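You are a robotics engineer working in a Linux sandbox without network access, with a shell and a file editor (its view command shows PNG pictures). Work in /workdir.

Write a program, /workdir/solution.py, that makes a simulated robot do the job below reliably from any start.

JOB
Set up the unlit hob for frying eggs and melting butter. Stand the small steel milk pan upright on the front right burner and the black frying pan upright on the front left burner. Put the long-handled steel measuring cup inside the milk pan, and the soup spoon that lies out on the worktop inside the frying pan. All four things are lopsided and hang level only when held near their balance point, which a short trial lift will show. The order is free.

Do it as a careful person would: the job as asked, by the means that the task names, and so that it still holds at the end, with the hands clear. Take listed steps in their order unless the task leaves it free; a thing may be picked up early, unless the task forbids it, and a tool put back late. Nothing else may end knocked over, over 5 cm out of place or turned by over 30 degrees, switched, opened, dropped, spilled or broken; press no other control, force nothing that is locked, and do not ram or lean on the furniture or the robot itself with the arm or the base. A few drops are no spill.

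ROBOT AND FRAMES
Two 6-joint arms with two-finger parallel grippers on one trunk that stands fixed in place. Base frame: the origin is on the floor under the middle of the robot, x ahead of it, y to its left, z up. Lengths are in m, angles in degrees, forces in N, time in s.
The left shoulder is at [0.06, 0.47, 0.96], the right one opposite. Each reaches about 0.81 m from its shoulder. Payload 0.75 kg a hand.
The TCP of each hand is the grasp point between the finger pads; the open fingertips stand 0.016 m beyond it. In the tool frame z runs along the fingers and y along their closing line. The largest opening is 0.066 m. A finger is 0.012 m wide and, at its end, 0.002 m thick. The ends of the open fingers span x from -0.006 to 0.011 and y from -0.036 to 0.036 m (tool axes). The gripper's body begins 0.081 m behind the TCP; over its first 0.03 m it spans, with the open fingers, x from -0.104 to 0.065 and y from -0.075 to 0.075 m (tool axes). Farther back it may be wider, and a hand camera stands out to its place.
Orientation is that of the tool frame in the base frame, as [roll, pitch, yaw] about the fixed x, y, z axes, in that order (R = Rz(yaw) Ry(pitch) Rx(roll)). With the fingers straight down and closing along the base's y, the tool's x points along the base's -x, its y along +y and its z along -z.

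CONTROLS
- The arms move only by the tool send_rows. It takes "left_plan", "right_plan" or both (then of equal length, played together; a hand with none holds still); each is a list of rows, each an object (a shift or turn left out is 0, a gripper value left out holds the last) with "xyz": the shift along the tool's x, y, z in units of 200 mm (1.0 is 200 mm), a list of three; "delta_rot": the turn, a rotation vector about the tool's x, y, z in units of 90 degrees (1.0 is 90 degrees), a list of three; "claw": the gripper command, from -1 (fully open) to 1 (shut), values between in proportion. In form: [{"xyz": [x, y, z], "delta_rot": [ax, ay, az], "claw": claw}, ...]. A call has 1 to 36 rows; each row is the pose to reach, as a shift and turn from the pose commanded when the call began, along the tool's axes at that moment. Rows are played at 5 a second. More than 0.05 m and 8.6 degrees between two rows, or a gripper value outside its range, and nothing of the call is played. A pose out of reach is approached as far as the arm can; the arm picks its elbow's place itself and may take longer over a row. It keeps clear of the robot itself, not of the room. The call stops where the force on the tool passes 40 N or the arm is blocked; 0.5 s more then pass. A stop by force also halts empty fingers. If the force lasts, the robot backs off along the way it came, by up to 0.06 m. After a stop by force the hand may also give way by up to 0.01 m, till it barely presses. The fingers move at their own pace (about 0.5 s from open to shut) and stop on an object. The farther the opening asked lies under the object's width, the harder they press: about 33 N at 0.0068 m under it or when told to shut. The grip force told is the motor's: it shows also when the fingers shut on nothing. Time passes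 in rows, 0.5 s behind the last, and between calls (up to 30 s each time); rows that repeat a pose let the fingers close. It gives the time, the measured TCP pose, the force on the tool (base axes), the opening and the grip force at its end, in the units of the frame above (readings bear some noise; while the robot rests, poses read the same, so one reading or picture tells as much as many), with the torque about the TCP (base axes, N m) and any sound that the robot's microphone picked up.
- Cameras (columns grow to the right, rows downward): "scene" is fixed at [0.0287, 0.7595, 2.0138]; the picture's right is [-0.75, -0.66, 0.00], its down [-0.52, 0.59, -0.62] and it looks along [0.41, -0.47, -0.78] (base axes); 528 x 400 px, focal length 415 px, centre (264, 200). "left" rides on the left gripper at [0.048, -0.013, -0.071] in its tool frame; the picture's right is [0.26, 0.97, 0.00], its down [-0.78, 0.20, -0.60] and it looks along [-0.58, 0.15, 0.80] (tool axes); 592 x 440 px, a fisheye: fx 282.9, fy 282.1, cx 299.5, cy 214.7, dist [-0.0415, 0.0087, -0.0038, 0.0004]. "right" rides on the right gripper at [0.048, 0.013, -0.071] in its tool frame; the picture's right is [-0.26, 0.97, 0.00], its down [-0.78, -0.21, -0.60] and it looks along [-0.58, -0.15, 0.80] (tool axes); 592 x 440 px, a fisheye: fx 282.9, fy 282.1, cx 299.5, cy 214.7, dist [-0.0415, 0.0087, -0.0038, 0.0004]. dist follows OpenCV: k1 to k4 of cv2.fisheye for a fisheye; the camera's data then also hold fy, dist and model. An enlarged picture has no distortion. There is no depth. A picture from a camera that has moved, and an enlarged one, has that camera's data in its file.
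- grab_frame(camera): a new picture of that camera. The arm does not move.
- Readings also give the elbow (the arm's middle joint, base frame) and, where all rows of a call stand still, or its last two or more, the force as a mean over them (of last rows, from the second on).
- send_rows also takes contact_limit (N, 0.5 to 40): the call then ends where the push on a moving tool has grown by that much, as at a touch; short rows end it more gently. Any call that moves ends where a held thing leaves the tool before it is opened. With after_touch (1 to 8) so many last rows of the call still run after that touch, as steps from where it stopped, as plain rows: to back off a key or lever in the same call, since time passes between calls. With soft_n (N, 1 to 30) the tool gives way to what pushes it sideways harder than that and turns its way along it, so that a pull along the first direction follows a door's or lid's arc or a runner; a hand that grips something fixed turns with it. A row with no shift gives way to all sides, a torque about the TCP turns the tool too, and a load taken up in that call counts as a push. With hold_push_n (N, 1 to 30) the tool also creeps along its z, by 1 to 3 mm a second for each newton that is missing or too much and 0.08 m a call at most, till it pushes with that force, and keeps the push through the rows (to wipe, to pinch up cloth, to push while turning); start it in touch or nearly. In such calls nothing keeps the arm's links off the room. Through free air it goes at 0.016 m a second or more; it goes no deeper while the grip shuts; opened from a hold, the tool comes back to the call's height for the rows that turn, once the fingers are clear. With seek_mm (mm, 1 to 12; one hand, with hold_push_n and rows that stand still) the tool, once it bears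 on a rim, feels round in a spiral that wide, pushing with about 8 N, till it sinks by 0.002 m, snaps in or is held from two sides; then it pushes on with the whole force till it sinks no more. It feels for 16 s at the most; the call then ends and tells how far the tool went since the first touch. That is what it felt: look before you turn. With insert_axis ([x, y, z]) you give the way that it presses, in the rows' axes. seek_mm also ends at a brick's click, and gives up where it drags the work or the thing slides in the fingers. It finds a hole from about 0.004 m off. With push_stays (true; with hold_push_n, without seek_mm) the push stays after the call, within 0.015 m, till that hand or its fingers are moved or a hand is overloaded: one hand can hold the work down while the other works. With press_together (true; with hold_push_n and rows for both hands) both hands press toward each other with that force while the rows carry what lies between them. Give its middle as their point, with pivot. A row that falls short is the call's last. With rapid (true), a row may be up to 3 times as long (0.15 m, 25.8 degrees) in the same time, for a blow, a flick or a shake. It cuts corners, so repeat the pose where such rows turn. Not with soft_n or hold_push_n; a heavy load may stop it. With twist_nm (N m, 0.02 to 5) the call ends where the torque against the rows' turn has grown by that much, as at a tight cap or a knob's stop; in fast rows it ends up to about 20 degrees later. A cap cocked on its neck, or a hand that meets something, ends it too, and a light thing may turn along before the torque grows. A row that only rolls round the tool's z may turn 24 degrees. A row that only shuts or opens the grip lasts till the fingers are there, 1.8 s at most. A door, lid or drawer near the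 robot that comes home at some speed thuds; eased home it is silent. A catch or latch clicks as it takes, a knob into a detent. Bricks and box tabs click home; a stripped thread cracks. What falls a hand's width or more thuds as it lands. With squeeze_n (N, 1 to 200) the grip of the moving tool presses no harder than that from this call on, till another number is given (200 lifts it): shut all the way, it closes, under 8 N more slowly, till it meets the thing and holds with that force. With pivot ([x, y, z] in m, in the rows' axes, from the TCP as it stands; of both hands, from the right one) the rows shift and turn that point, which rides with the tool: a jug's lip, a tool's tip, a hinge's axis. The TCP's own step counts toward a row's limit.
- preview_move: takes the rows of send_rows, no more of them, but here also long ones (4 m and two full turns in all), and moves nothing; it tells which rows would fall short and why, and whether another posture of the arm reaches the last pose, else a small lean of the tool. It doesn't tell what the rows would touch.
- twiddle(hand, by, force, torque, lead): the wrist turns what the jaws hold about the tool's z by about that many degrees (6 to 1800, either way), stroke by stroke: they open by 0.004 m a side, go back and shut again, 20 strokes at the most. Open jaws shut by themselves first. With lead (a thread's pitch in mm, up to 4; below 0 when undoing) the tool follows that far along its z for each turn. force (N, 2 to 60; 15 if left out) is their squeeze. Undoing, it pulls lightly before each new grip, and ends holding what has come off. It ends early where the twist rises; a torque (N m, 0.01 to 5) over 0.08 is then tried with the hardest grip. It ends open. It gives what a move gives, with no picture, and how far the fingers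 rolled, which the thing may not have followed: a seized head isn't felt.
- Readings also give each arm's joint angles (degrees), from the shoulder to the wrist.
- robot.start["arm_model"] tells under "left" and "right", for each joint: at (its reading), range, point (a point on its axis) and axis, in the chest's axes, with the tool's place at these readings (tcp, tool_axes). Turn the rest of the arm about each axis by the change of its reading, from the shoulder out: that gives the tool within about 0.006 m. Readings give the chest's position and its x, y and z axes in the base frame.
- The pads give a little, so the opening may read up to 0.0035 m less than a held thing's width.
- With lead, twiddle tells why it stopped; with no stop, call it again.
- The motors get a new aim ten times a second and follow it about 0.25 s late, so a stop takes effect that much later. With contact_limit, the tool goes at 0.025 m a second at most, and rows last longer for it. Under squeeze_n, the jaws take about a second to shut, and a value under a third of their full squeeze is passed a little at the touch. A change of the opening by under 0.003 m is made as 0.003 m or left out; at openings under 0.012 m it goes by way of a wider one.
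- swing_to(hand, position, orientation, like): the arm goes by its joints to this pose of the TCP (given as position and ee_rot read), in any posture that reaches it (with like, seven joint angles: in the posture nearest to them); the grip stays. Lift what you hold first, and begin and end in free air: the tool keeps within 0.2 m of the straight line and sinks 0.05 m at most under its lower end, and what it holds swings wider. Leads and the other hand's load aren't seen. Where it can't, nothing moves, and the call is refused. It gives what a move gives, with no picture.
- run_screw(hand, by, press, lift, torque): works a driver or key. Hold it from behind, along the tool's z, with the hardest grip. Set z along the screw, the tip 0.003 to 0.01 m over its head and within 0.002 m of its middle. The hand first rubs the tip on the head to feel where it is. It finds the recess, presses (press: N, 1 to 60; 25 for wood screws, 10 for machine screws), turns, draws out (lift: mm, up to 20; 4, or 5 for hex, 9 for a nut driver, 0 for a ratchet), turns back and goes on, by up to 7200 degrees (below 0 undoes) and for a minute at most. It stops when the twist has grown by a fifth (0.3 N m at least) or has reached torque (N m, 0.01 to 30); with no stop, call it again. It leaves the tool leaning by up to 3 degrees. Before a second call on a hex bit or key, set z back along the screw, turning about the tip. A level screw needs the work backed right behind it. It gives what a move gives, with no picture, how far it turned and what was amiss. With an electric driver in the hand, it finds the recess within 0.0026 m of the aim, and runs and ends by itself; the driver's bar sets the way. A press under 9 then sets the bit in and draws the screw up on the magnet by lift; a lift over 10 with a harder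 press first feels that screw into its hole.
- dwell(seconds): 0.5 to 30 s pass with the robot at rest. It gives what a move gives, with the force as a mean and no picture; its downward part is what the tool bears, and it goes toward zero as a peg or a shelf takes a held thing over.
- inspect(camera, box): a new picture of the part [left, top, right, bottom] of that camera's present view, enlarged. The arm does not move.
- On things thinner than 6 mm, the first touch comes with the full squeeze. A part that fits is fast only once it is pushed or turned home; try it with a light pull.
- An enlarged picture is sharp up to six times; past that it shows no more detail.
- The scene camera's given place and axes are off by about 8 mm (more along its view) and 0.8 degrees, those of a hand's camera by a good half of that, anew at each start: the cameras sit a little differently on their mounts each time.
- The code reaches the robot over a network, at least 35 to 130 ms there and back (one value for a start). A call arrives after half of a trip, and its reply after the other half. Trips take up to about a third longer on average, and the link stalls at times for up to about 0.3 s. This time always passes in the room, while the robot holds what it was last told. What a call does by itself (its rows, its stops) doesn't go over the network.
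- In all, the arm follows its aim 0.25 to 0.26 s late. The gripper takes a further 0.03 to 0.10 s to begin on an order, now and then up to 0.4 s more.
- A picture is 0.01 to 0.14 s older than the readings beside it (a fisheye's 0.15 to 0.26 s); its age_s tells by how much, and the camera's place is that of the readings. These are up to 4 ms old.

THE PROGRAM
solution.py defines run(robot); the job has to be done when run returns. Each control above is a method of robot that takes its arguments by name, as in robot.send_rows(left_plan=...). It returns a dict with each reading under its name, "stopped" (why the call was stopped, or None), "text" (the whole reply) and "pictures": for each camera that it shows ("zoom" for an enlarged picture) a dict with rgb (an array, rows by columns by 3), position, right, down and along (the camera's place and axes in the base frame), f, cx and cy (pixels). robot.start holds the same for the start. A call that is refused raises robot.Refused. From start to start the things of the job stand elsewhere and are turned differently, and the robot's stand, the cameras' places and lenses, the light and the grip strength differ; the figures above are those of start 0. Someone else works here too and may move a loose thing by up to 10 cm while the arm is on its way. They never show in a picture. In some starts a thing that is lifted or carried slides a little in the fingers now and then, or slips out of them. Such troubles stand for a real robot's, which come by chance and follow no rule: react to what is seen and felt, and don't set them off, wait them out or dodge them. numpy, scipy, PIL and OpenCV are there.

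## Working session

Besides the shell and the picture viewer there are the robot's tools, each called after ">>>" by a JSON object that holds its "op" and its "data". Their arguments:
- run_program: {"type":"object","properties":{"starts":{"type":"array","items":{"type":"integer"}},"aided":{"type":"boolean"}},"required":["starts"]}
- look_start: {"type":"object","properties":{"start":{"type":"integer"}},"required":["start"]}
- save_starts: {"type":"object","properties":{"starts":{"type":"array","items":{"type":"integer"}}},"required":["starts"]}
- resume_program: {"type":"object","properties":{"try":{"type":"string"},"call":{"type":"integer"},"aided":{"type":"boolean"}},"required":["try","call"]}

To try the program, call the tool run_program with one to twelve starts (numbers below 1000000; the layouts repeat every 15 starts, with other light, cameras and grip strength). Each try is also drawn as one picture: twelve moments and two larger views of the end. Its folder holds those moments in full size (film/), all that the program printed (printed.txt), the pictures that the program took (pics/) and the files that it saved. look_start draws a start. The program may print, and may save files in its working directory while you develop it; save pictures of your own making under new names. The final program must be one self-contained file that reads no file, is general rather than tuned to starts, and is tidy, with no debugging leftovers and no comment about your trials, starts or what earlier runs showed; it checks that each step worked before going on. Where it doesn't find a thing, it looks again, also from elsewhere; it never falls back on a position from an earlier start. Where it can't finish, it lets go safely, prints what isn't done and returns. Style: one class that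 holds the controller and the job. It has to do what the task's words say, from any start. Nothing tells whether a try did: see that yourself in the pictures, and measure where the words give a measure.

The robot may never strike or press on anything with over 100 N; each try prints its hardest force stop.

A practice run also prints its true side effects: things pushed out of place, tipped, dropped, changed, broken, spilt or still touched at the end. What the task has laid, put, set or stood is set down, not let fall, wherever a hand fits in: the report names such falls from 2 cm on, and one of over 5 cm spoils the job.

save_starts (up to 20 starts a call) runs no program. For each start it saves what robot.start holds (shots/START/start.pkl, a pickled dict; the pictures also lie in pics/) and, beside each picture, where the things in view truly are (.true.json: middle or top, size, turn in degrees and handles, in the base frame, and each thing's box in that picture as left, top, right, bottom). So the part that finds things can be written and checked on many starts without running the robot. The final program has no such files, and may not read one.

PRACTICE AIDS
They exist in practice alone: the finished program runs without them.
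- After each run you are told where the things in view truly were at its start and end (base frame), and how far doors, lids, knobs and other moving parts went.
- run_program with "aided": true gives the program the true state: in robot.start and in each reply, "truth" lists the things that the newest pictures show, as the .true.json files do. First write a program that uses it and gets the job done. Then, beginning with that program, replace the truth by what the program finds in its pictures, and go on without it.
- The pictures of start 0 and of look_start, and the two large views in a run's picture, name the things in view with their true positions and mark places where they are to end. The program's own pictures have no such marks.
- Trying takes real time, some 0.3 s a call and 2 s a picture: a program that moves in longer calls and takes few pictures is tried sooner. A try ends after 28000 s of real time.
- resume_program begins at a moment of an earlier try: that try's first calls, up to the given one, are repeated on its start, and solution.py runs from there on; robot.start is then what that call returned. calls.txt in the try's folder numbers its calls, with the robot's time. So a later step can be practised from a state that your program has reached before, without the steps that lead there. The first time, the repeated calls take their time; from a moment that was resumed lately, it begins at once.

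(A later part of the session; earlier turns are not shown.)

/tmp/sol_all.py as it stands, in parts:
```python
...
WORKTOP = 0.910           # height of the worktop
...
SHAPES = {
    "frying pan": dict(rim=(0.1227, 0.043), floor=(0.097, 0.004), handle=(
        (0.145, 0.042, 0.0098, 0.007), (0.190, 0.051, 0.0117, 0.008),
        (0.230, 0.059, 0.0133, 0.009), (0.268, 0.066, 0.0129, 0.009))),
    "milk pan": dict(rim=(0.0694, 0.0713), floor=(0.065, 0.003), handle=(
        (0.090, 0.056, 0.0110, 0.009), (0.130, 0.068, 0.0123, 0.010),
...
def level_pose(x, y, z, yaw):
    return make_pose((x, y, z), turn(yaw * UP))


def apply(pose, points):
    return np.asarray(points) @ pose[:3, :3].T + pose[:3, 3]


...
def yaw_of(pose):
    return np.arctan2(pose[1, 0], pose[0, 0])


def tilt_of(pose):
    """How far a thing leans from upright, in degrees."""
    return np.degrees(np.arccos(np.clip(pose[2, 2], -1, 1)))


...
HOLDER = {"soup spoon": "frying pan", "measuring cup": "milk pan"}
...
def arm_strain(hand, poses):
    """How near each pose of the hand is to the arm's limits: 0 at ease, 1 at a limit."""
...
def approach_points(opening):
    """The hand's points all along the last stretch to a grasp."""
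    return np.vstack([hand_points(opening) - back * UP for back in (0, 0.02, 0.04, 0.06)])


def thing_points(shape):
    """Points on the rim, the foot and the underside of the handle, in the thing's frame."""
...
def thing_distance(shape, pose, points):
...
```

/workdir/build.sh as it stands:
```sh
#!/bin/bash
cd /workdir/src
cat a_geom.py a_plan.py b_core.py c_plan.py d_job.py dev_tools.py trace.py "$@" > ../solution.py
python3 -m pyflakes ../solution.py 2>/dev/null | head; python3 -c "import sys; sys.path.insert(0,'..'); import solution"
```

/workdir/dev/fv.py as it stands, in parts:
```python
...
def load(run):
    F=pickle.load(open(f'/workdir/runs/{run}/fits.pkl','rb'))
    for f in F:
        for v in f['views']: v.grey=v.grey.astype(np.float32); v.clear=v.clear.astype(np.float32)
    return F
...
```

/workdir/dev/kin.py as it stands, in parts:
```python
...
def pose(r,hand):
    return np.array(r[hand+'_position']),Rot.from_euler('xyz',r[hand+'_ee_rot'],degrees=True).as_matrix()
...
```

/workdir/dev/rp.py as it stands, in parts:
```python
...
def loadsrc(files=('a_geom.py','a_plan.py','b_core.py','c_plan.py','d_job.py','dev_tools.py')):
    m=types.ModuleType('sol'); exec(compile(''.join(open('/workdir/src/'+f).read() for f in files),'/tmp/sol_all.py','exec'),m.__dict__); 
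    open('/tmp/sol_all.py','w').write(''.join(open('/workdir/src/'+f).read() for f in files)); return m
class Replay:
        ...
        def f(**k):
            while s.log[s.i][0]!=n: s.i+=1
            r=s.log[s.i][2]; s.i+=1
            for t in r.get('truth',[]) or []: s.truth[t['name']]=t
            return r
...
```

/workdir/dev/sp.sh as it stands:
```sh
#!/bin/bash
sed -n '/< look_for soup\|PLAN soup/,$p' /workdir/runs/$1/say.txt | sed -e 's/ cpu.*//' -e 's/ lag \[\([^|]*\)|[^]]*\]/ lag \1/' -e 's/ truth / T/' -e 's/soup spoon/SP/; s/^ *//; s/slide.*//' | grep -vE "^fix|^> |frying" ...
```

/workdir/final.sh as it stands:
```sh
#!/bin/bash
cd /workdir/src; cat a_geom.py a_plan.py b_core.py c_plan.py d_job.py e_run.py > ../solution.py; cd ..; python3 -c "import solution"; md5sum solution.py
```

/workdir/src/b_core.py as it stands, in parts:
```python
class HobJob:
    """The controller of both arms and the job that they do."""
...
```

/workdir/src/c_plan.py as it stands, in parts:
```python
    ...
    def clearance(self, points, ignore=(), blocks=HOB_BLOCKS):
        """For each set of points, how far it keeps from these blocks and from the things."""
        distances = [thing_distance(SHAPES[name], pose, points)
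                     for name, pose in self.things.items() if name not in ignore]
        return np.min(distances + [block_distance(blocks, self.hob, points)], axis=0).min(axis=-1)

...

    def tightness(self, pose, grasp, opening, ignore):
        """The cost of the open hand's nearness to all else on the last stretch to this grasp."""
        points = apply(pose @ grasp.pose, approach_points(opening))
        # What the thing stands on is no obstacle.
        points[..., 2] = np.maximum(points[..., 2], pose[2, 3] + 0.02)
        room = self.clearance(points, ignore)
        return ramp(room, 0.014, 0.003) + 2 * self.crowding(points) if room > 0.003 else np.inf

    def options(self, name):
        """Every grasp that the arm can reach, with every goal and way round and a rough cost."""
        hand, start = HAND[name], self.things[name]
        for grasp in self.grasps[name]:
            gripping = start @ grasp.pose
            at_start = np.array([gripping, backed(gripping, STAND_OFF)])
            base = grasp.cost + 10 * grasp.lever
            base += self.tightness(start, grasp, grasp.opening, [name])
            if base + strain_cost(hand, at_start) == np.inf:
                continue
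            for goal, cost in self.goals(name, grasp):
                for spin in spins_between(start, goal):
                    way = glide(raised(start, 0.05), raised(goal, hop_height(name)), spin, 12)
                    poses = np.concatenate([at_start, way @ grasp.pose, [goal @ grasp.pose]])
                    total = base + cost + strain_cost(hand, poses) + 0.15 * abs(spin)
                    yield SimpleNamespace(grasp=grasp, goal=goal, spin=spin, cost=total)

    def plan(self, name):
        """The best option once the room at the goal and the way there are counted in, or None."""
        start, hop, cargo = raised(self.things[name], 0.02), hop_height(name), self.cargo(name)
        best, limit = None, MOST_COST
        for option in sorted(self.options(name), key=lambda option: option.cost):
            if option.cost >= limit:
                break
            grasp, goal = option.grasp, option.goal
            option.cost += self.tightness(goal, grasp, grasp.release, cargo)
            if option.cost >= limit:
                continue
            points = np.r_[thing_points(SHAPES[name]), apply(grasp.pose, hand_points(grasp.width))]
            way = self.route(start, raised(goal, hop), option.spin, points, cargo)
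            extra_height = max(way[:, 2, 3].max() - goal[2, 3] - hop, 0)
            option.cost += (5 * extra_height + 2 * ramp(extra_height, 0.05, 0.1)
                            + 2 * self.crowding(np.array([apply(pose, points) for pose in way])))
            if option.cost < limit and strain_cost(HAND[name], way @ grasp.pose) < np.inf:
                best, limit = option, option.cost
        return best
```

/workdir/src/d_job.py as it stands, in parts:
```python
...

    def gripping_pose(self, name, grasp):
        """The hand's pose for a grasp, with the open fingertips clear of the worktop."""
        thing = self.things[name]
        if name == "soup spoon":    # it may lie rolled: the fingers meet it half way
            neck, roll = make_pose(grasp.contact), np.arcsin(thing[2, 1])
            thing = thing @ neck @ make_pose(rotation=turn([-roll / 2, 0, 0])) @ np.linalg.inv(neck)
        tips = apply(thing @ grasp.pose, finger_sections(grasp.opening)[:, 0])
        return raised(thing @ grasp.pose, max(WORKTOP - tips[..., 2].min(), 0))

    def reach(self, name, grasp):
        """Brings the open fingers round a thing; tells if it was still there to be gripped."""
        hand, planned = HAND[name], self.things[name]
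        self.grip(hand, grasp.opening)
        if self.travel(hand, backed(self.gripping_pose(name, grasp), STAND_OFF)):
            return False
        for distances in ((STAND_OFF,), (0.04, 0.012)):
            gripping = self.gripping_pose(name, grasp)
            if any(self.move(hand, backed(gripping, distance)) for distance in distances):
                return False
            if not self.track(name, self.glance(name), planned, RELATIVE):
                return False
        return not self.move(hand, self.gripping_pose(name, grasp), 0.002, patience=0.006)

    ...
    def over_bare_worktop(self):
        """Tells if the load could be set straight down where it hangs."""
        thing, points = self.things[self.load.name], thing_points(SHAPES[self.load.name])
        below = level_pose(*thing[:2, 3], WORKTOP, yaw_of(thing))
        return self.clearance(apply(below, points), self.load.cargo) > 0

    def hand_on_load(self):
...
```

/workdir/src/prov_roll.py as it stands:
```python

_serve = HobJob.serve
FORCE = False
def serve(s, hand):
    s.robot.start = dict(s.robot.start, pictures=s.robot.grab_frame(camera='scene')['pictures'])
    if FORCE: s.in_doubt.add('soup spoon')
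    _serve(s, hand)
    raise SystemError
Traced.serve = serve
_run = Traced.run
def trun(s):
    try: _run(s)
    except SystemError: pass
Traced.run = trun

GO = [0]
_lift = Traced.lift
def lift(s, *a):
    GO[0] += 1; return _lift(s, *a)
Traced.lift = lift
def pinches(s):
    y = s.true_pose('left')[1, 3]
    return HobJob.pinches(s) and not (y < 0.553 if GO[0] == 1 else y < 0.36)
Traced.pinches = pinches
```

```bash
cd /workdir; dev/sp.sh $(ls runs | tail -1) 190 | awk '/firmly_held SP/ {n++; if (n>2) next} !/firmly_held SP/ {n=0} {print}' | grep -v "^play\|< track SP ok"
```

```text
PLAN SP r 0.050 az    0 tilt 35 yaw  -96> 149 cost 0.76
grip 0.038 #24 t 113 at [0.421, 0.444, 1.1126] lag -0.2 -0.2 4.3  F [-9.0, 0.9, -4.3] open 0.0379
< reach SP ok [] #36 err [2.5, 3.7, -3.3] yaw -3.1 tilt 0.0/17 T[0.366, 0.562, 0.919, 86.0, 0.903, 0.936] 
grip 0 #37 t 124 at [0.3511, 0.5717, 0.9305] lag 0.4 0.7 0.7  F [-0.6, -2.1, 5.9] open 0.0040
< firmly_held SP ok [] #39 err [3.2, 4.3, -4.0] yaw -2.4 tilt 0.8/13 T[0.364, 0.562, 0.944, 85.0, 0.929, 0.959] 
< lift SP ok [] #39 err [3.2, 4.3, -4.0] yaw -2.4 tilt 0.8/13 T[0.364, 0.562, 0.944, 85.0, 0.929, 0.959] 
< firmly_held SP FAIL [] #40 err [3.3, 4.0, -4.1] yaw -2.7 tilt 0.3/13 T[0.37, 0.532, 0.957, 78.0, 0.943, 0.971] 
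< carry SP FAIL [] #40 err [3.3, 4.0, -4.1] yaw -2.7 tilt 0.3/13 T[0.37, 0.532, 0.957, 78.0, 0.943, 0.971] 
< give_up_load SP ok [] #44 err [3.6, 4.1, -4.4] yaw -2.3 tilt 0.5/13 T[0.37, 0.532, 0.921, 78.0, 0.907, 0.935] 
before opening SP [0.37, 0.532, 0.921] 78.0 tilt 13 #45 t 130 at [0.3579, 0.5405, 0.932] lag 0.1 0.6 0.2  F [0.9, -2.2, 6.0] open 0.0040
grip 0.038 #46 t 132 at [0.3567, 0.5414, 0.9307] lag 1.2 -0.3 1.4  F [-0.5, 0.0, 4.4] open 0.0379
< try_to_place SP FAIL [] #47 err [2.6, 4.1, -2.4] yaw -2.3 tilt 0.5/17 T[0.371, 0.532, 0.919, 78.0, 0.903, 0.936] 
grip 0.066 #48 t 135 at [0.3457, 0.5048, 0.9848] lag 2.6 -0.4 10.8  F [1.2, 1.4, -7.4] open 0.0660
< search SP ok [[0.5, 0.22, 0.19], [0.26, 0.21, 0.19], [0.31, 0.21, 0.22], [0.56, 0.56, 0.56, 0.56, 0.56, 0.56, 0.56]] #53 err [-1.2, -2.2, 
< look_for SP ok [] #53 err [-1.2, -2.2, -1.6] yaw 0.1 tilt 14.9/17 T[0.371, 0.532, 0.919, 78.0, 0.903, 0.936] 
PLAN SP r 0.050 az    0 tilt 35 yaw -101> 164 cost 0.88
grip 0.038 #54 t 153 at [0.3155, 0.498, 1.1208] lag 0.8 -0.6 1.3  F [-0.3, -1.2, 3.5] open 0.0379
< reach SP ok [] #65 err [-0.5, 2.7, -3.3] yaw -0.2 tilt 14.9/17 T[0.371, 0.532, 0.919, 78.0, 0.903, 0.936] 
grip 0 #66 t 164 at [0.3578, 0.5393, 0.9323] lag 2.9 1.6 1.4  F [0.7, -2.0, 4.1] open 0.0046
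< firmly_held SP ok [] #68 err [0.6, 2.7, -4.1] yaw -0.6 tilt 15.5/11 T[0.371, 0.533, 0.945, 78.0, 0.931, 0.959] 
< lift SP ok [] #68 err [0.6, 2.7, -4.1] yaw -0.6 tilt 15.5/11 T[0.371, 0.533, 0.945, 78.0, 0.931, 0.959] 
< firmly_held SP ok [] #69 err [1.4, 3.0, -3.7] yaw 0.6 tilt 0.7/6 T[0.368, 0.532, 0.957, 77.0, 0.942, 0.971] 
< firmly_held SP ok [] #70 err [2.7, 2.2, -3.6] yaw 0.4 tilt 0.3/4 T[0.374, 0.506, 0.96, 70.0, 0.946, 0.974] 
< carry SP FAIL [] #76 err [1.8, 0.2, -3.6] yaw 0.0 tilt 0.1/5 T[0.46, 0.347, 1.025, 28.0, 1.012, 1.039] 
< give_up_load SP ok [] #84 err [3.1, 0.6, -3.2] yaw -0.0 tilt 0.1/4 T[0.457, 0.348, 0.919, 28.0, 0.908, 0.93] 
before opening SP [0.457, 0.348, 0.919] 28.0 tilt 4 #85 t 184 at [0.4536, 0.3514, 0.9321] lag 1.5 -0.5 -0.1  F [-1.0, -0.3, 7.4] open 0.0046
grip 0.038 #86 t 186 at [0.4536, 0.3509, 0.9308] lag 1.6 0.0 1.2  F [-2.7, 0.4, 4.4] open 0.0374
< try_to_place SP FAIL [] #87 err [3.0, 1.6, -3.2] yaw -0.0 tilt 0.1/2 T[0.457, 0.347, 0.919, 28.0, 0.909, 0.929] 
grip 0.066 #88 t 189 at [0.4154, 0.3404, 0.9801] lag 2.0 -1.6 15.4  F [2.0, 0.3, -9.4] open 0.0657
< search SP ok [[0.58, 0.32, 0.24], [0.29, 0.26, 0.25], [0.28, 0.25, 0.23]] #93 err [-0.2, -1.1, -0.0] yaw 0.0 tilt 0.0/2 T[0.457, 0.347, 0.
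< look_for SP ok [] #93 err [-0.2, -1.1, -0.0] yaw 0.0 tilt 0.0/2 T[0.457, 0.347, 0.919, 28.0, 0.909, 0.929] 
PLAN SP r 0.050 az    0 tilt 35 yaw -151> 164 cost 1.11
grip 0.038 #94 t 201 at [0.3291, 0.3226, 1.12] lag -0.1 0.2 2.1  F [1.3, -0.8, 5.6] open 0.0376
< reach SP ok [] #106 err [1.6, 0.4, -0.6] yaw 0.2 tilt 0.0/2 T[0.457, 0.347, 0.919, 28.0, 0.909, 0.929] 
grip 0 #107 t 212 at [0.454, 0.3487, 0.9302] lag 3.3 -0.9 6.0  F [-2.8, 0.5, 1.6] open 0.0043
< lift SP FAIL [] #107 err [0.6, 0.4, -0.6] yaw 0.2 tilt 0.0/4 T[0.458, 0.347, 0.919, 28.0, 0.909, 0.93] 
< give_up_load SP ok [] #109 err [2.0, 0.8, -3.2] yaw -0.6 tilt 0.7/5 T[0.459, 0.347, 0.92, 29.0, 0.908, 0.933] 
before opening SP [0.459, 0.347, 0.92] 29.0 tilt 5 #110 t 214 at [0.456, 0.3485, 0.9288] lag -0.3 0.2 -2.3  F [-2.0, 0.2, 9.6] open 0.0032
grip 0.038 #111 t 216 at [0.4567, 0.3444, 0.9291] lag -0.9 4.3 -2.5  F [1.4, -4.8, 9.1] open 0.0376
< try_to_place SP FAIL [] #112 err [2.0, 0.8, -2.2] yaw -0.6 tilt 0.7/0 T[0.459, 0.347, 0.919, 29.0, 0.91, 0.928] 
grip 0.066 #113 t 219 at [0.4213, 0.3277, 0.9781] lag 1.6 -1.1 15.8  F [0.5, 0.3, -8.1] open 0.0660
< search SP ok [[0.6, 0.27, 0.23], [0.29, 0.3, 0.25], [0.27, 0.24, 0.23]] #118 err [-0.4, 0.0, -0.0] yaw -0.6 tilt 0.0/0 T[0.459, 0.347, 0.9
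< look_for SP ok [] #118 err [-0.4, 0.0, -0.0] yaw -0.6 tilt 0.0/0 T[0.459, 0.347, 0.919, 29.0, 0.91, 0.928] 
PLAN SP r 0.050 az    0 tilt 35 yaw -151> 164 cost 1.34
grip 0.038 #119 t 231 at [0.3306, 0.322, 1.1207] lag -0.4 0.2 1.2  F [3.1, -1.2, 6.0] open 0.0379
< reach SP ok [] #134 err [1.6, 2.8, -1.4] yaw -1.0 tilt 0.0/0 T[0.459, 0.347, 0.919, 29.0, 0.91, 0.928] 
grip 0 #135 t 244 at [0.4558, 0.3487, 0.9303] lag 1.7 -0.7 15.0  F [9.4, -5.1, 0.0] open 0.0045
< lift SP FAIL [] #135 err [1.6, 2.8, -1.4] yaw -0.0 tilt 0.0/6 T[0.459, 0.347, 0.919, 28.0, 0.908, 0.931] 
< give_up_load SP ok [] #135 err [1.4, 2.6, -1.4] yaw 0.0 tilt 0.1/6 T[0.459, 0.347, 0.919, 28.0, 0.908, 0.931] 
before opening SP [0.459, 0.347, 0.919] 28.0 tilt 6 #136 t 244 at [0.4558, 0.3487, 0.9303] lag 1.7 -0.7 15.0  F [9.4, -5.1, 0.0] open 0.0045
grip 0.038 #137 t 246 at [0.456, 0.348, 0.9305] lag 1.5 -0.0 14.8  F [11.3, -7.0, -1.6] open 0.0375
< try_to_place SP FAIL [] #138 err [1.4, 2.6, -1.4] yaw 0.0 tilt 0.1/4 T[0.459, 0.347, 0.919, 28.0, 0.908, 0.93] 
grip 0.066 #139 t 249 at [0.4217, 0.3324, 0.9825] lag 1.0 -2.0 15.7  F [1.6, 0.0, -7.4] open 0.0655
< search SP ok [[0.59, 0.23, 0.23], [0.33, 0.25, 0.21], [0.22, 0.22, 0.21]] #144 err [-0.4, -0.5, -0.0] yaw 0.1 tilt 0.0/4 T[0.459, 0.347, 0
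< look_for SP ok [] #144 err [-0.4, -0.5, -0.0] yaw 0.1 tilt 0.0/4 T[0.459, 0.347, 0.919, 28.0, 0.908, 0.93] 
PLAN SP r 0.050 az    0 tilt 35 yaw -151> 164 cost 1.46
grip 0.038 #145 t 261 at [0.3308, 0.3235, 1.1197] lag -1.2 -0.1 2.2  F [2.8, -0.4, 7.0] open 0.0375
< reach SP ok [] #161 err [2.2, 1.3, -0.2] yaw 0.2 tilt 0.0/4 T[0.459, 0.347, 0.919, 28.0, 0.908, 0.93] 
grip 0 #162 t 275 at [0.4563, 0.3486, 0.9312] lag 3.6 -0.7 4.8  F [-9.1, 4.7, 0.2] open 0.0046
< lift SP FAIL [] #162 err [2.2, 1.3, -0.2] yaw 0.2 tilt 0.0/6 T[0.459, 0.347, 0.919, 28.0, 0.908, 0.931] 
< give_up_load SP ok [] #166 err [2.5, 2.2, -1.7] yaw 0.5 tilt 0.6/5 T[0.461, 0.346, 0.919, 28.0, 0.908, 0.931] 
before opening SP [0.461, 0.346, 0.919] 28.0 tilt 5 #167 t 278 at [0.4586, 0.3485, 0.931] lag -0.2 -0.6 -1.8  F [-1.7, 1.0, 8.7] open 0.0046
grip 0.038 #168 t 280 at [0.4583, 0.3478, 0.9288] lag 0.1 0.1 0.4  F [1.1, -2.1, 8.4] open 0.0376
< try_to_place SP FAIL [] #169 err [2.5, 1.2, -1.7] yaw 0.5 tilt 0.6/4 T[0.461, 0.347, 0.919, 28.0, 0.908, 0.93] 
grip 0.066 #170 t 283 at [0.4239, 0.3289, 0.979] lag 1.1 0.6 14.7  F [1.2, -0.1, -6.8] open 0.0657
< search SP ok [[0.59, 0.29, 0.26], [0.3, 0.29, 0.2], [0.27, 0.26, 0.25]] #175 err [-0.3, -0.7, 0.0] yaw 0.2 tilt 0.0/4 T[0.461, 0.347, 0.91
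< look_for SP ok [] #175 err [-0.3, -0.7, 0.0] yaw 0.2 tilt 0.0/4 T[0.461, 0.347, 0.919, 28.0, 0.908, 0.93] 
PLAN SP r 0.050 az    0 tilt 35 yaw -151> 164 cost 1.77
grip 0.038 #176 t 295 at [0.3331, 0.3218, 1.1211] lag -0.4 0.3 0.8  F [2.7, 0.2, 6.0] open 0.0376
< reach SP ok [] #187 err [2.5, 0.8, -0.0] yaw 0.5 tilt 0.0/4 T[0.461, 0.347, 0.919, 28.0, 0.908, 0.93] 
grip 0 #188 t 306 at [0.4591, 0.3488, 0.9326] lag 3.3 0.1 4.3  F [-10.1, 3.8, 0.9] open 0.0046
< lift SP FAIL [] #188 err [2.5, 1.8, -0.0] yaw -0.5 tilt 0.0/5 T[0.461, 0.346, 0.919, 29.0, 0.908, 0.931] 
< give_up_load SP ok [] #192 err [4.6, 1.0, -0.0] yaw -0.7 tilt 1.1/9 T[0.463, 0.346, 0.919, 29.0, 0.906, 0.932] 
before opening SP [0.463, 0.346, 0.919] 29.0 tilt 9 #193 t 309 at [0.4618, 0.348, 0.9315] lag -3.4 1.4 -13.0  F [-0.5, -0.6, 18.2] open 0.00
grip 0.038 #194 t 310 at [0.4623, 0.3413, 0.9293] lag -3.6 8.2 -10.6  F [1.2, -1.7, 10.2] open 0.0367
< try_to_place SP FAIL [] #195 err [3.6, 3.0, -0.0] yaw -0.7 tilt 1.1/17 T[0.464, 0.344, 0.919, 29.0, 0.903, 0.936] 
grip 0.066 #196 t 314 at [0.4266, 0.3237, 0.9779] lag 1.3 0.3 15.9  F [1.1, -1.8, -5.3] open 0.0660
< search SP ok [[0.4, 0.25, 0.27], [0.31, 0.24, 0.29], [0.27, 0.2, 0.2], [0.43, 0.3, 0.5, 0.5, 0.32, 0.24, 0.5]] #201 err [-0.1, 0.2, 0.2] y
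< look_for SP ok [] #201 err [-0.1, 0.2, 0.2] yaw -0.9 tilt 13.0/17 T[0.464, 0.344, 0.919, 29.0, 0.903, 0.936] 
PLAN SP None
< try_to_place SP FAIL [] #201 err [-0.1, 0.2, 0.2] yaw -0.9 tilt 13.0/17 T[0.464, 0.344, 0.919, 29.0, 0.903, 0.936] 
grip 0.066 #202 t 330 at [0.3367, 0.3203, 1.1202] lag 0.2 0.4 1.8  F [-0.9, 0.2, 1.3] open 0.0660
< search SP ok [[0.38, 0.28, 0.25], [0.29, 0.28, 0.27], [0.26, 0.2, 0.21], [0.43, 0.42, 0.41, 0.28, 0.47, 0.33, 0.38]] #207 err [-0.2, -0.1,
< look_for SP ok [] #207 err [-0.2, -0.1, 0.4] yaw -0.8 tilt 13.1/17 T[0.464, 0.344, 0.919, 29.0, 0.903, 0.936] 
PLAN SP None
< try_to_place SP FAIL [] #207 err [-0.2, -0.1, 0.4] yaw -0.8 tilt 13.1/17 T[0.464, 0.344, 0.919, 29.0, 0.903, 0.936] 
```

```bash
cd /workdir; python3 - <<'E'
def sub(p,a,b):
    s=open(p).read(); assert s.count(a)==1,(p,a,s.count(a)); open(p,'w').write(s.replace(a,b))
d='src/d_job.py'; c='src/c_plan.py'
s=open(d).read(); a=s.index('    def gripping_pose'); b=s.index('    def reach'); gp=s[a:b]; open(d,'w').write(s[:a]+s[b:])
sub(c,'''    def tightness(self, pose, grasp, opening, ignore):
        """The cost of the open hand's nearness to all else on the last stretch to this grasp."""
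        points = apply(pose @ grasp.pose, approach_points(opening))
        # What the thing stands on is no obstacle.
        points[..., 2] = np.maximum(points[..., 2], pose[2, 3] + 0.02)
''',gp+'''    def tightness(self, gripping, thing, opening, ignore):
        """The cost of the open hand's nearness to all else on the last stretch to a thing."""
        points = apply(gripping, approach_points(opening))
        # What the thing stands on is no obstacle.
        points[..., 2] = np.maximum(points[..., 2], thing[2, 3] + 0.02)
''')
sub(c,'gripping = start @ grasp.pose','gripping = self.gripping_pose(name, grasp)')
sub(c,'self.tightness(start, grasp, grasp.opening, [name])','self.tightness(gripping, start, grasp.opening, [name])')
sub(c,'self.tightness(goal, grasp, grasp.release, cargo)','self.tightness(goal @ grasp.pose, goal, grasp.release, cargo)')
sub(d,'''        """Tells if the load could be set straight down where it hangs."""
        thing, points = self.things[self.load.name], thing_points(SHAPES[self.load.name])
        below = level_pose(*thing[:2, 3], WORKTOP, yaw_of(thing))
        return self.clearance(apply(below, points), self.load.cargo) > 0
''','''        """Tells if the load could be set straight down where it hangs, and be gripped there."""
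        thing, points = self.things[self.load.name], thing_points(SHAPES[self.load.name])
        below = level_pose(*thing[:2, 3], WORKTOP, yaw_of(thing))
        room = 0.04 if self.load.name in HOLDER else 0.0
        return self.clearance(apply(below, points), self.load.cargo) > room
''')
sub('src/prov_roll.py',"not (y < 0.553 if GO[0] == 1 else y < 0.36)","not (y < 0.553 if GO[0] == 1 else y < 0.36 and GO[0] == 2)")
E
./build.sh prov_roll.py; cd dev; python3 - <<'E'
from rp import *
S=loadsrc(); F=pickle.load(open('/workdir/runs/020_start52/fits.pkl','rb')); f=F[-1]
log=pickle.load(open('/workdir/runs/020_start52/log.pkl','rb'))
job=S.HobJob(types.SimpleNamespace(start=log[0][2])); job.things=f['things']; job.hob=f['hob']
p=job.plan('soup spoon'); print(S.tilt_of(job.things['soup spoon']), p and p.cost)
E
```

```text
13.005018470653992 None
```

>>> {"op": "resume_program", "data": {"try": "014_start52", "call": 92, "aided": true}}

```text
start 52: the program ran to its end; ended at 197 s after 99 calls; force stops 0; side effects: none; picture: runs/021_start52/film.png
truly, at the start (base frame, m): milk pan middle [0.398, -0.477, 0.959], turned 178.0 degrees; front right burner top [0.585, -0.26, 0.957], turned -90.0 degrees; frying pan middle [0.55, 0.547, 0.948], turned 90.0 degrees; front left burner top [0.585, 0.19, 0.957], turned -90.0 degrees; measuring cup middle [0.471, -0.762, 0.936], turned -47.0 degrees; soup spoon middle [0.348, 0.62, 0.919], turned 85.0 degrees; front right burner knob middle [0.448, -0.167, 0.93], turned to 0.0 degrees (shut 0.0, open 180.0); front left burner knob middle [0.448, 0.097, 0.93], turned to 0.0 degrees (shut 0.0, open 180.0); back right burner knob middle [0.448, -0.101, 0.93], turned to 0.0 degrees (shut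 0.0, open 180.0); back left burner knob middle [0.448, 0.031, 0.93], turned to 0.0 degrees (shut 0.0, open 180.0); middle burner knob middle [0.448, -0.035, 0.93], turned to 0.0 degrees (shut 0.0, open 180.0); oven function knob middle [0.316, 0.035, 0.812], turned to 0.0 degrees (shut 0.0, open 180.0); oven temperature knob middle [0.316, -0.155, 0.812], turned to -0.0 degrees (shut 0.0, open 290.0); front right burner cap middle [0.585, -0.26, 0.938], turned -90.0 degrees; front left burner cap middle [0.585, 0.19, 0.938], turned -90.0 degrees; right pan support middle [0.69, -0.258, 0.938], turned -90.0 degrees
truly, at the end (base frame, m): milk pan middle [0.398, -0.477, 0.959], turned 178.0 degrees; front right burner top [0.585, -0.26, 0.957], turned -90.0 degrees; frying pan middle [0.586, 0.265, 0.995], turned 89.0 degrees; front left burner top [0.585, 0.19, 0.957], turned -90.0 degrees; measuring cup middle [0.471, -0.762, 0.936], turned -47.0 degrees; soup spoon middle [0.583, 0.186, 0.971], turned -16.0 degrees; oven temperature knob middle [0.316, -0.155, 0.812], turned to -0.0 degrees (shut 0.0, open 290.0); front right burner knob middle [0.448, -0.167, 0.93], turned to 0.0 degrees (shut 0.0, open 180.0); back right burner knob middle [0.448, -0.101, 0.93], turned to 0.0 degrees (shut 0.0, open 180.0); oven function knob middle [0.316, 0.035, 0.812], turned to 0.0 degrees (shut 0.0, open 180.0); front left burner knob middle [0.448, 0.097, 0.93], turned to 0.0 degrees (shut 0.0, open 180.0); middle burner knob middle [0.448, -0.035, 0.93], turned to 0.0 degrees (shut 0.0, open 180.0)
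truly, parts that move: front right burner knob turns from 0 (shut) to 180 (open) degrees: 0 at the start, 0 to 0 on the way, 0 at the end; front left burner knob turns from 0 (shut) to 180 (open) degrees: 0 at the start, 0 to 0 on the way, 0 at the end; back right burner knob turns from 0 (shut) to 180 (open) degrees: 0 at the start, 0 to 0 on the way, 0 at the end; back left burner knob turns from 0 (shut) to 180 (open) degrees: 0 at the start, 0 to 0 on the way, 0 at the end; middle burner knob turns from 0 (shut) to 180 (open) degrees: 0 at the start, 0 to 0 on the way, 0 at the end; oven function knob turns from 0 (shut) to 180 (open) degrees: 0 at the start, 0 to 0 on the way, 0 at the end; oven temperature knob turns from 0 (shut) to 290 (open) degrees: -0 at the start, -0 to -0 on the way, -0 at the end; built-in fridge door turns from 0 (shut) to 90 (open) degrees: 0 at the start, 0 to 0 on the way, 0 at the end
fail firmly_held soup spoon t 127
fail carry soup spoon t 127
fail firmly_held soup spoon t 176
fail firmly_held soup spoon t 177
fail firmly_held soup spoon t 178
fail firmly_held soup spoon t 179
fail firmly_held soup spoon t 181
fail firmly_held soup spoon t 182
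fail firmly_held soup spoon t 183
fail firmly_held soup spoon t 184
```

```bash
cd /workdir; dev/sp.sh $(ls runs | tail -1) 190 | grep -E "PLAN|before|< (lift|carry|set_down|try)"
```

```text
PLAN SP r 0.050 az    0 tilt 35 yaw  -96> 149 cost 0.76
< lift SP ok [] #41 err [2.3, 8.7, -7.0] yaw -2.3 tilt 0.8/22 T[0.365, 0.562, 0.946, 84.0, 0.927, 0.965] 
< carry SP FAIL [] #42 err [3.4, 7.5, -7.1] yaw -2.6 tilt 0.2/21 T[0.371, 0.533, 0.96, 77.0, 0.942, 0.978] 
before opening SP [0.369, 0.533, 0.921] 77.0 tilt 21 #47 t 130 at [0.3578, 0.5436, 0.9297] lag 1.1 0.7 0.4  F [0.3, -1.4, 5.2] open 0.0030
< try_to_place SP FAIL [] #49 err [8.4, 6.6, -4.8] yaw -2.7 tilt 0.5/13 T[0.364, 0.534, 0.919, 77.0, 0.904, 0.934] 
PLAN SP r 0.050 az    0 tilt 35 yaw -103> 164 cost 0.87
< lift SP ok [] #70 err [0.5, 2.2, -2.0] yaw -0.5 tilt 16.7/7 T[0.368, 0.533, 0.942, 77.0, 0.93, 0.954] 
< carry SP ok [] #85 err [0.6, 2.8, -3.1] yaw -0.9 tilt 0.4/10 T[0.584, 0.185, 1.041, -16.0, 1.027, 1.055] 
< set_down SP ok [] #92 err [1.5, 2.3, -2.9] yaw -0.5 tilt 0.6/11 T[0.583, 0.188, 0.972, -16.0, 0.957, 0.987] 
before opening SP [0.583, 0.188, 0.972] -16.0 tilt 11 #93 t 189 at [0.5801, 0.1813, 0.9851] lag 1.0 0.8 4.8  F [2.3, -2.3, 6.4] open 0.0050
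< try_to_place SP ok [] #97 err [0.4, 0.8, -0.7] yaw -1.8 tilt 14.1/17 T[0.583, 0.186, 0.971, -16.0, 0.955, 0.987] 
```

```bash
cd /workdir/dev; python3 - <<'E'
from rp import *
S=loadsrc(); F=pickle.load(open('/workdir/runs/020_start52/fits.pkl','rb')); f=F[-1]
log=pickle.load(open('/workdir/runs/020_start52/log.pkl','rb'))
job=S.HobJob(types.SimpleNamespace(start=log[0][2])); job.things=f['things']; job.hob=f['hob']; n='soup spoon'
print(S.apply(np.linalg.inv(job.hob)@job.things[n],[[0,0,0],[.05,0,0],[.15,0,0]]).round(3))
for g in job.grasps[n]:
    p=job.gripping_pose(n,g); out=[]
    for o in (0.038,0.024):
        pts=S.apply(p,S.approach_points(o)); pts[:,2]=np.maximum(pts[:,2],0.93); out.append(round(1000*job.clearance(pts,[n])))
        i=S.thing_distance(S.SHAPES['frying pan'],job.things['frying pan'],pts); out.append('pan %d'%(1000*i.min()))
    print(round(180-S.tilt_of(p)),out,S.arm_strain('left',p).round(2))
E
sed -n 1,40p t4.py
```

```text
[[-0.065  0.411  0.   ]
 [-0.109  0.388  0.   ]
 [-0.198  0.341  0.001]]
7 [-6, 'pan -6', -6, 'pan -6'] 0.0
16 [-3, 'pan 2', -1, 'pan 2'] 0.0
26 [-1, 'pan 5', 4, 'pan 5'] 0.0
35 [3, 'pan 3', 4, 'pan 3'] 0.0
7 [1, 'pan 0', 3, 'pan 2'] 0.24
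16 [-2, 'pan -2', -2, 'pan -2'] 0.37
26 [-9, 'pan -8', -9, 'pan -8'] 0.41
36 [-8, 'pan -7', -8, 'pan -7'] 0.42
from rp import *
import json,glob
S=loadsrc()
def truth(s):
    T={}
    for f in glob.glob(f'/workdir/shots/{s}/**/*.true.json',recursive=True):
        j=json.load(open(f)); j=j if isinstance(j,list) else j.get('things',j)
        for t in j: T[t['name']]=t
    return T
def mkjob(s):
    st=pickle.load(open(f'/workdir/shots/{s}/start.pkl','rb'))
    class R: start=st
    job=S.HobJob(R); T=truth(s); b=T['front left burner']['top']
    job.hob=S.make_pose((b[0],b[1]-.225,.91))
    for n in S.SHAPES:
        if n in T: job.things[n]=S.truth_pose(T[n])
    return job
if __name__=='__main__':
  for s in range(15):
    job=mkjob(s)
    for n in ('frying pan','soup spoon','milk pan','measuring cup'):
        if n not in job.things: print(s,n,'hidden'); continue
        t0=time.time(); p=job.plan(n)
        if p is None: print(s,n,'NO PLAN'); continue
        g=p.grasp; c=g.contact
        print(s,n[:6],'r %.3f az %4.0f tilt %2.0f'%(np.hypot(*c[:2]),np.degrees(np.arctan2(c[1],c[0])),180-S.tilt_of(g.pose)),'yaw %4.0f>%4.0f spin %4.0f'%(np.degrees(S.yaw_of(job.things[n])),np.degrees(S.yaw_of(p.goal)),np.degrees(p.spin)),'cost %.2f'%p.cost,'%.1fs'%(time.time()-t0))
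        job.things[n]=p.goal
```

```bash
cd /workdir; rm -rf old/src_022; cp -r src old/src_022; ./final.sh; awk 'length>100{print "long: "FNR}' solution.py; python3 -m pyflakes solution.py 2>&1 | head -3; grep -n "truth\|pickle\|open(" solution.py; wc -l solution.py
```

```text
9e38d7524f247c8dc6357e5427636da3  solution.py
python3.13: No module named pyflakes
1504 solution.py
```

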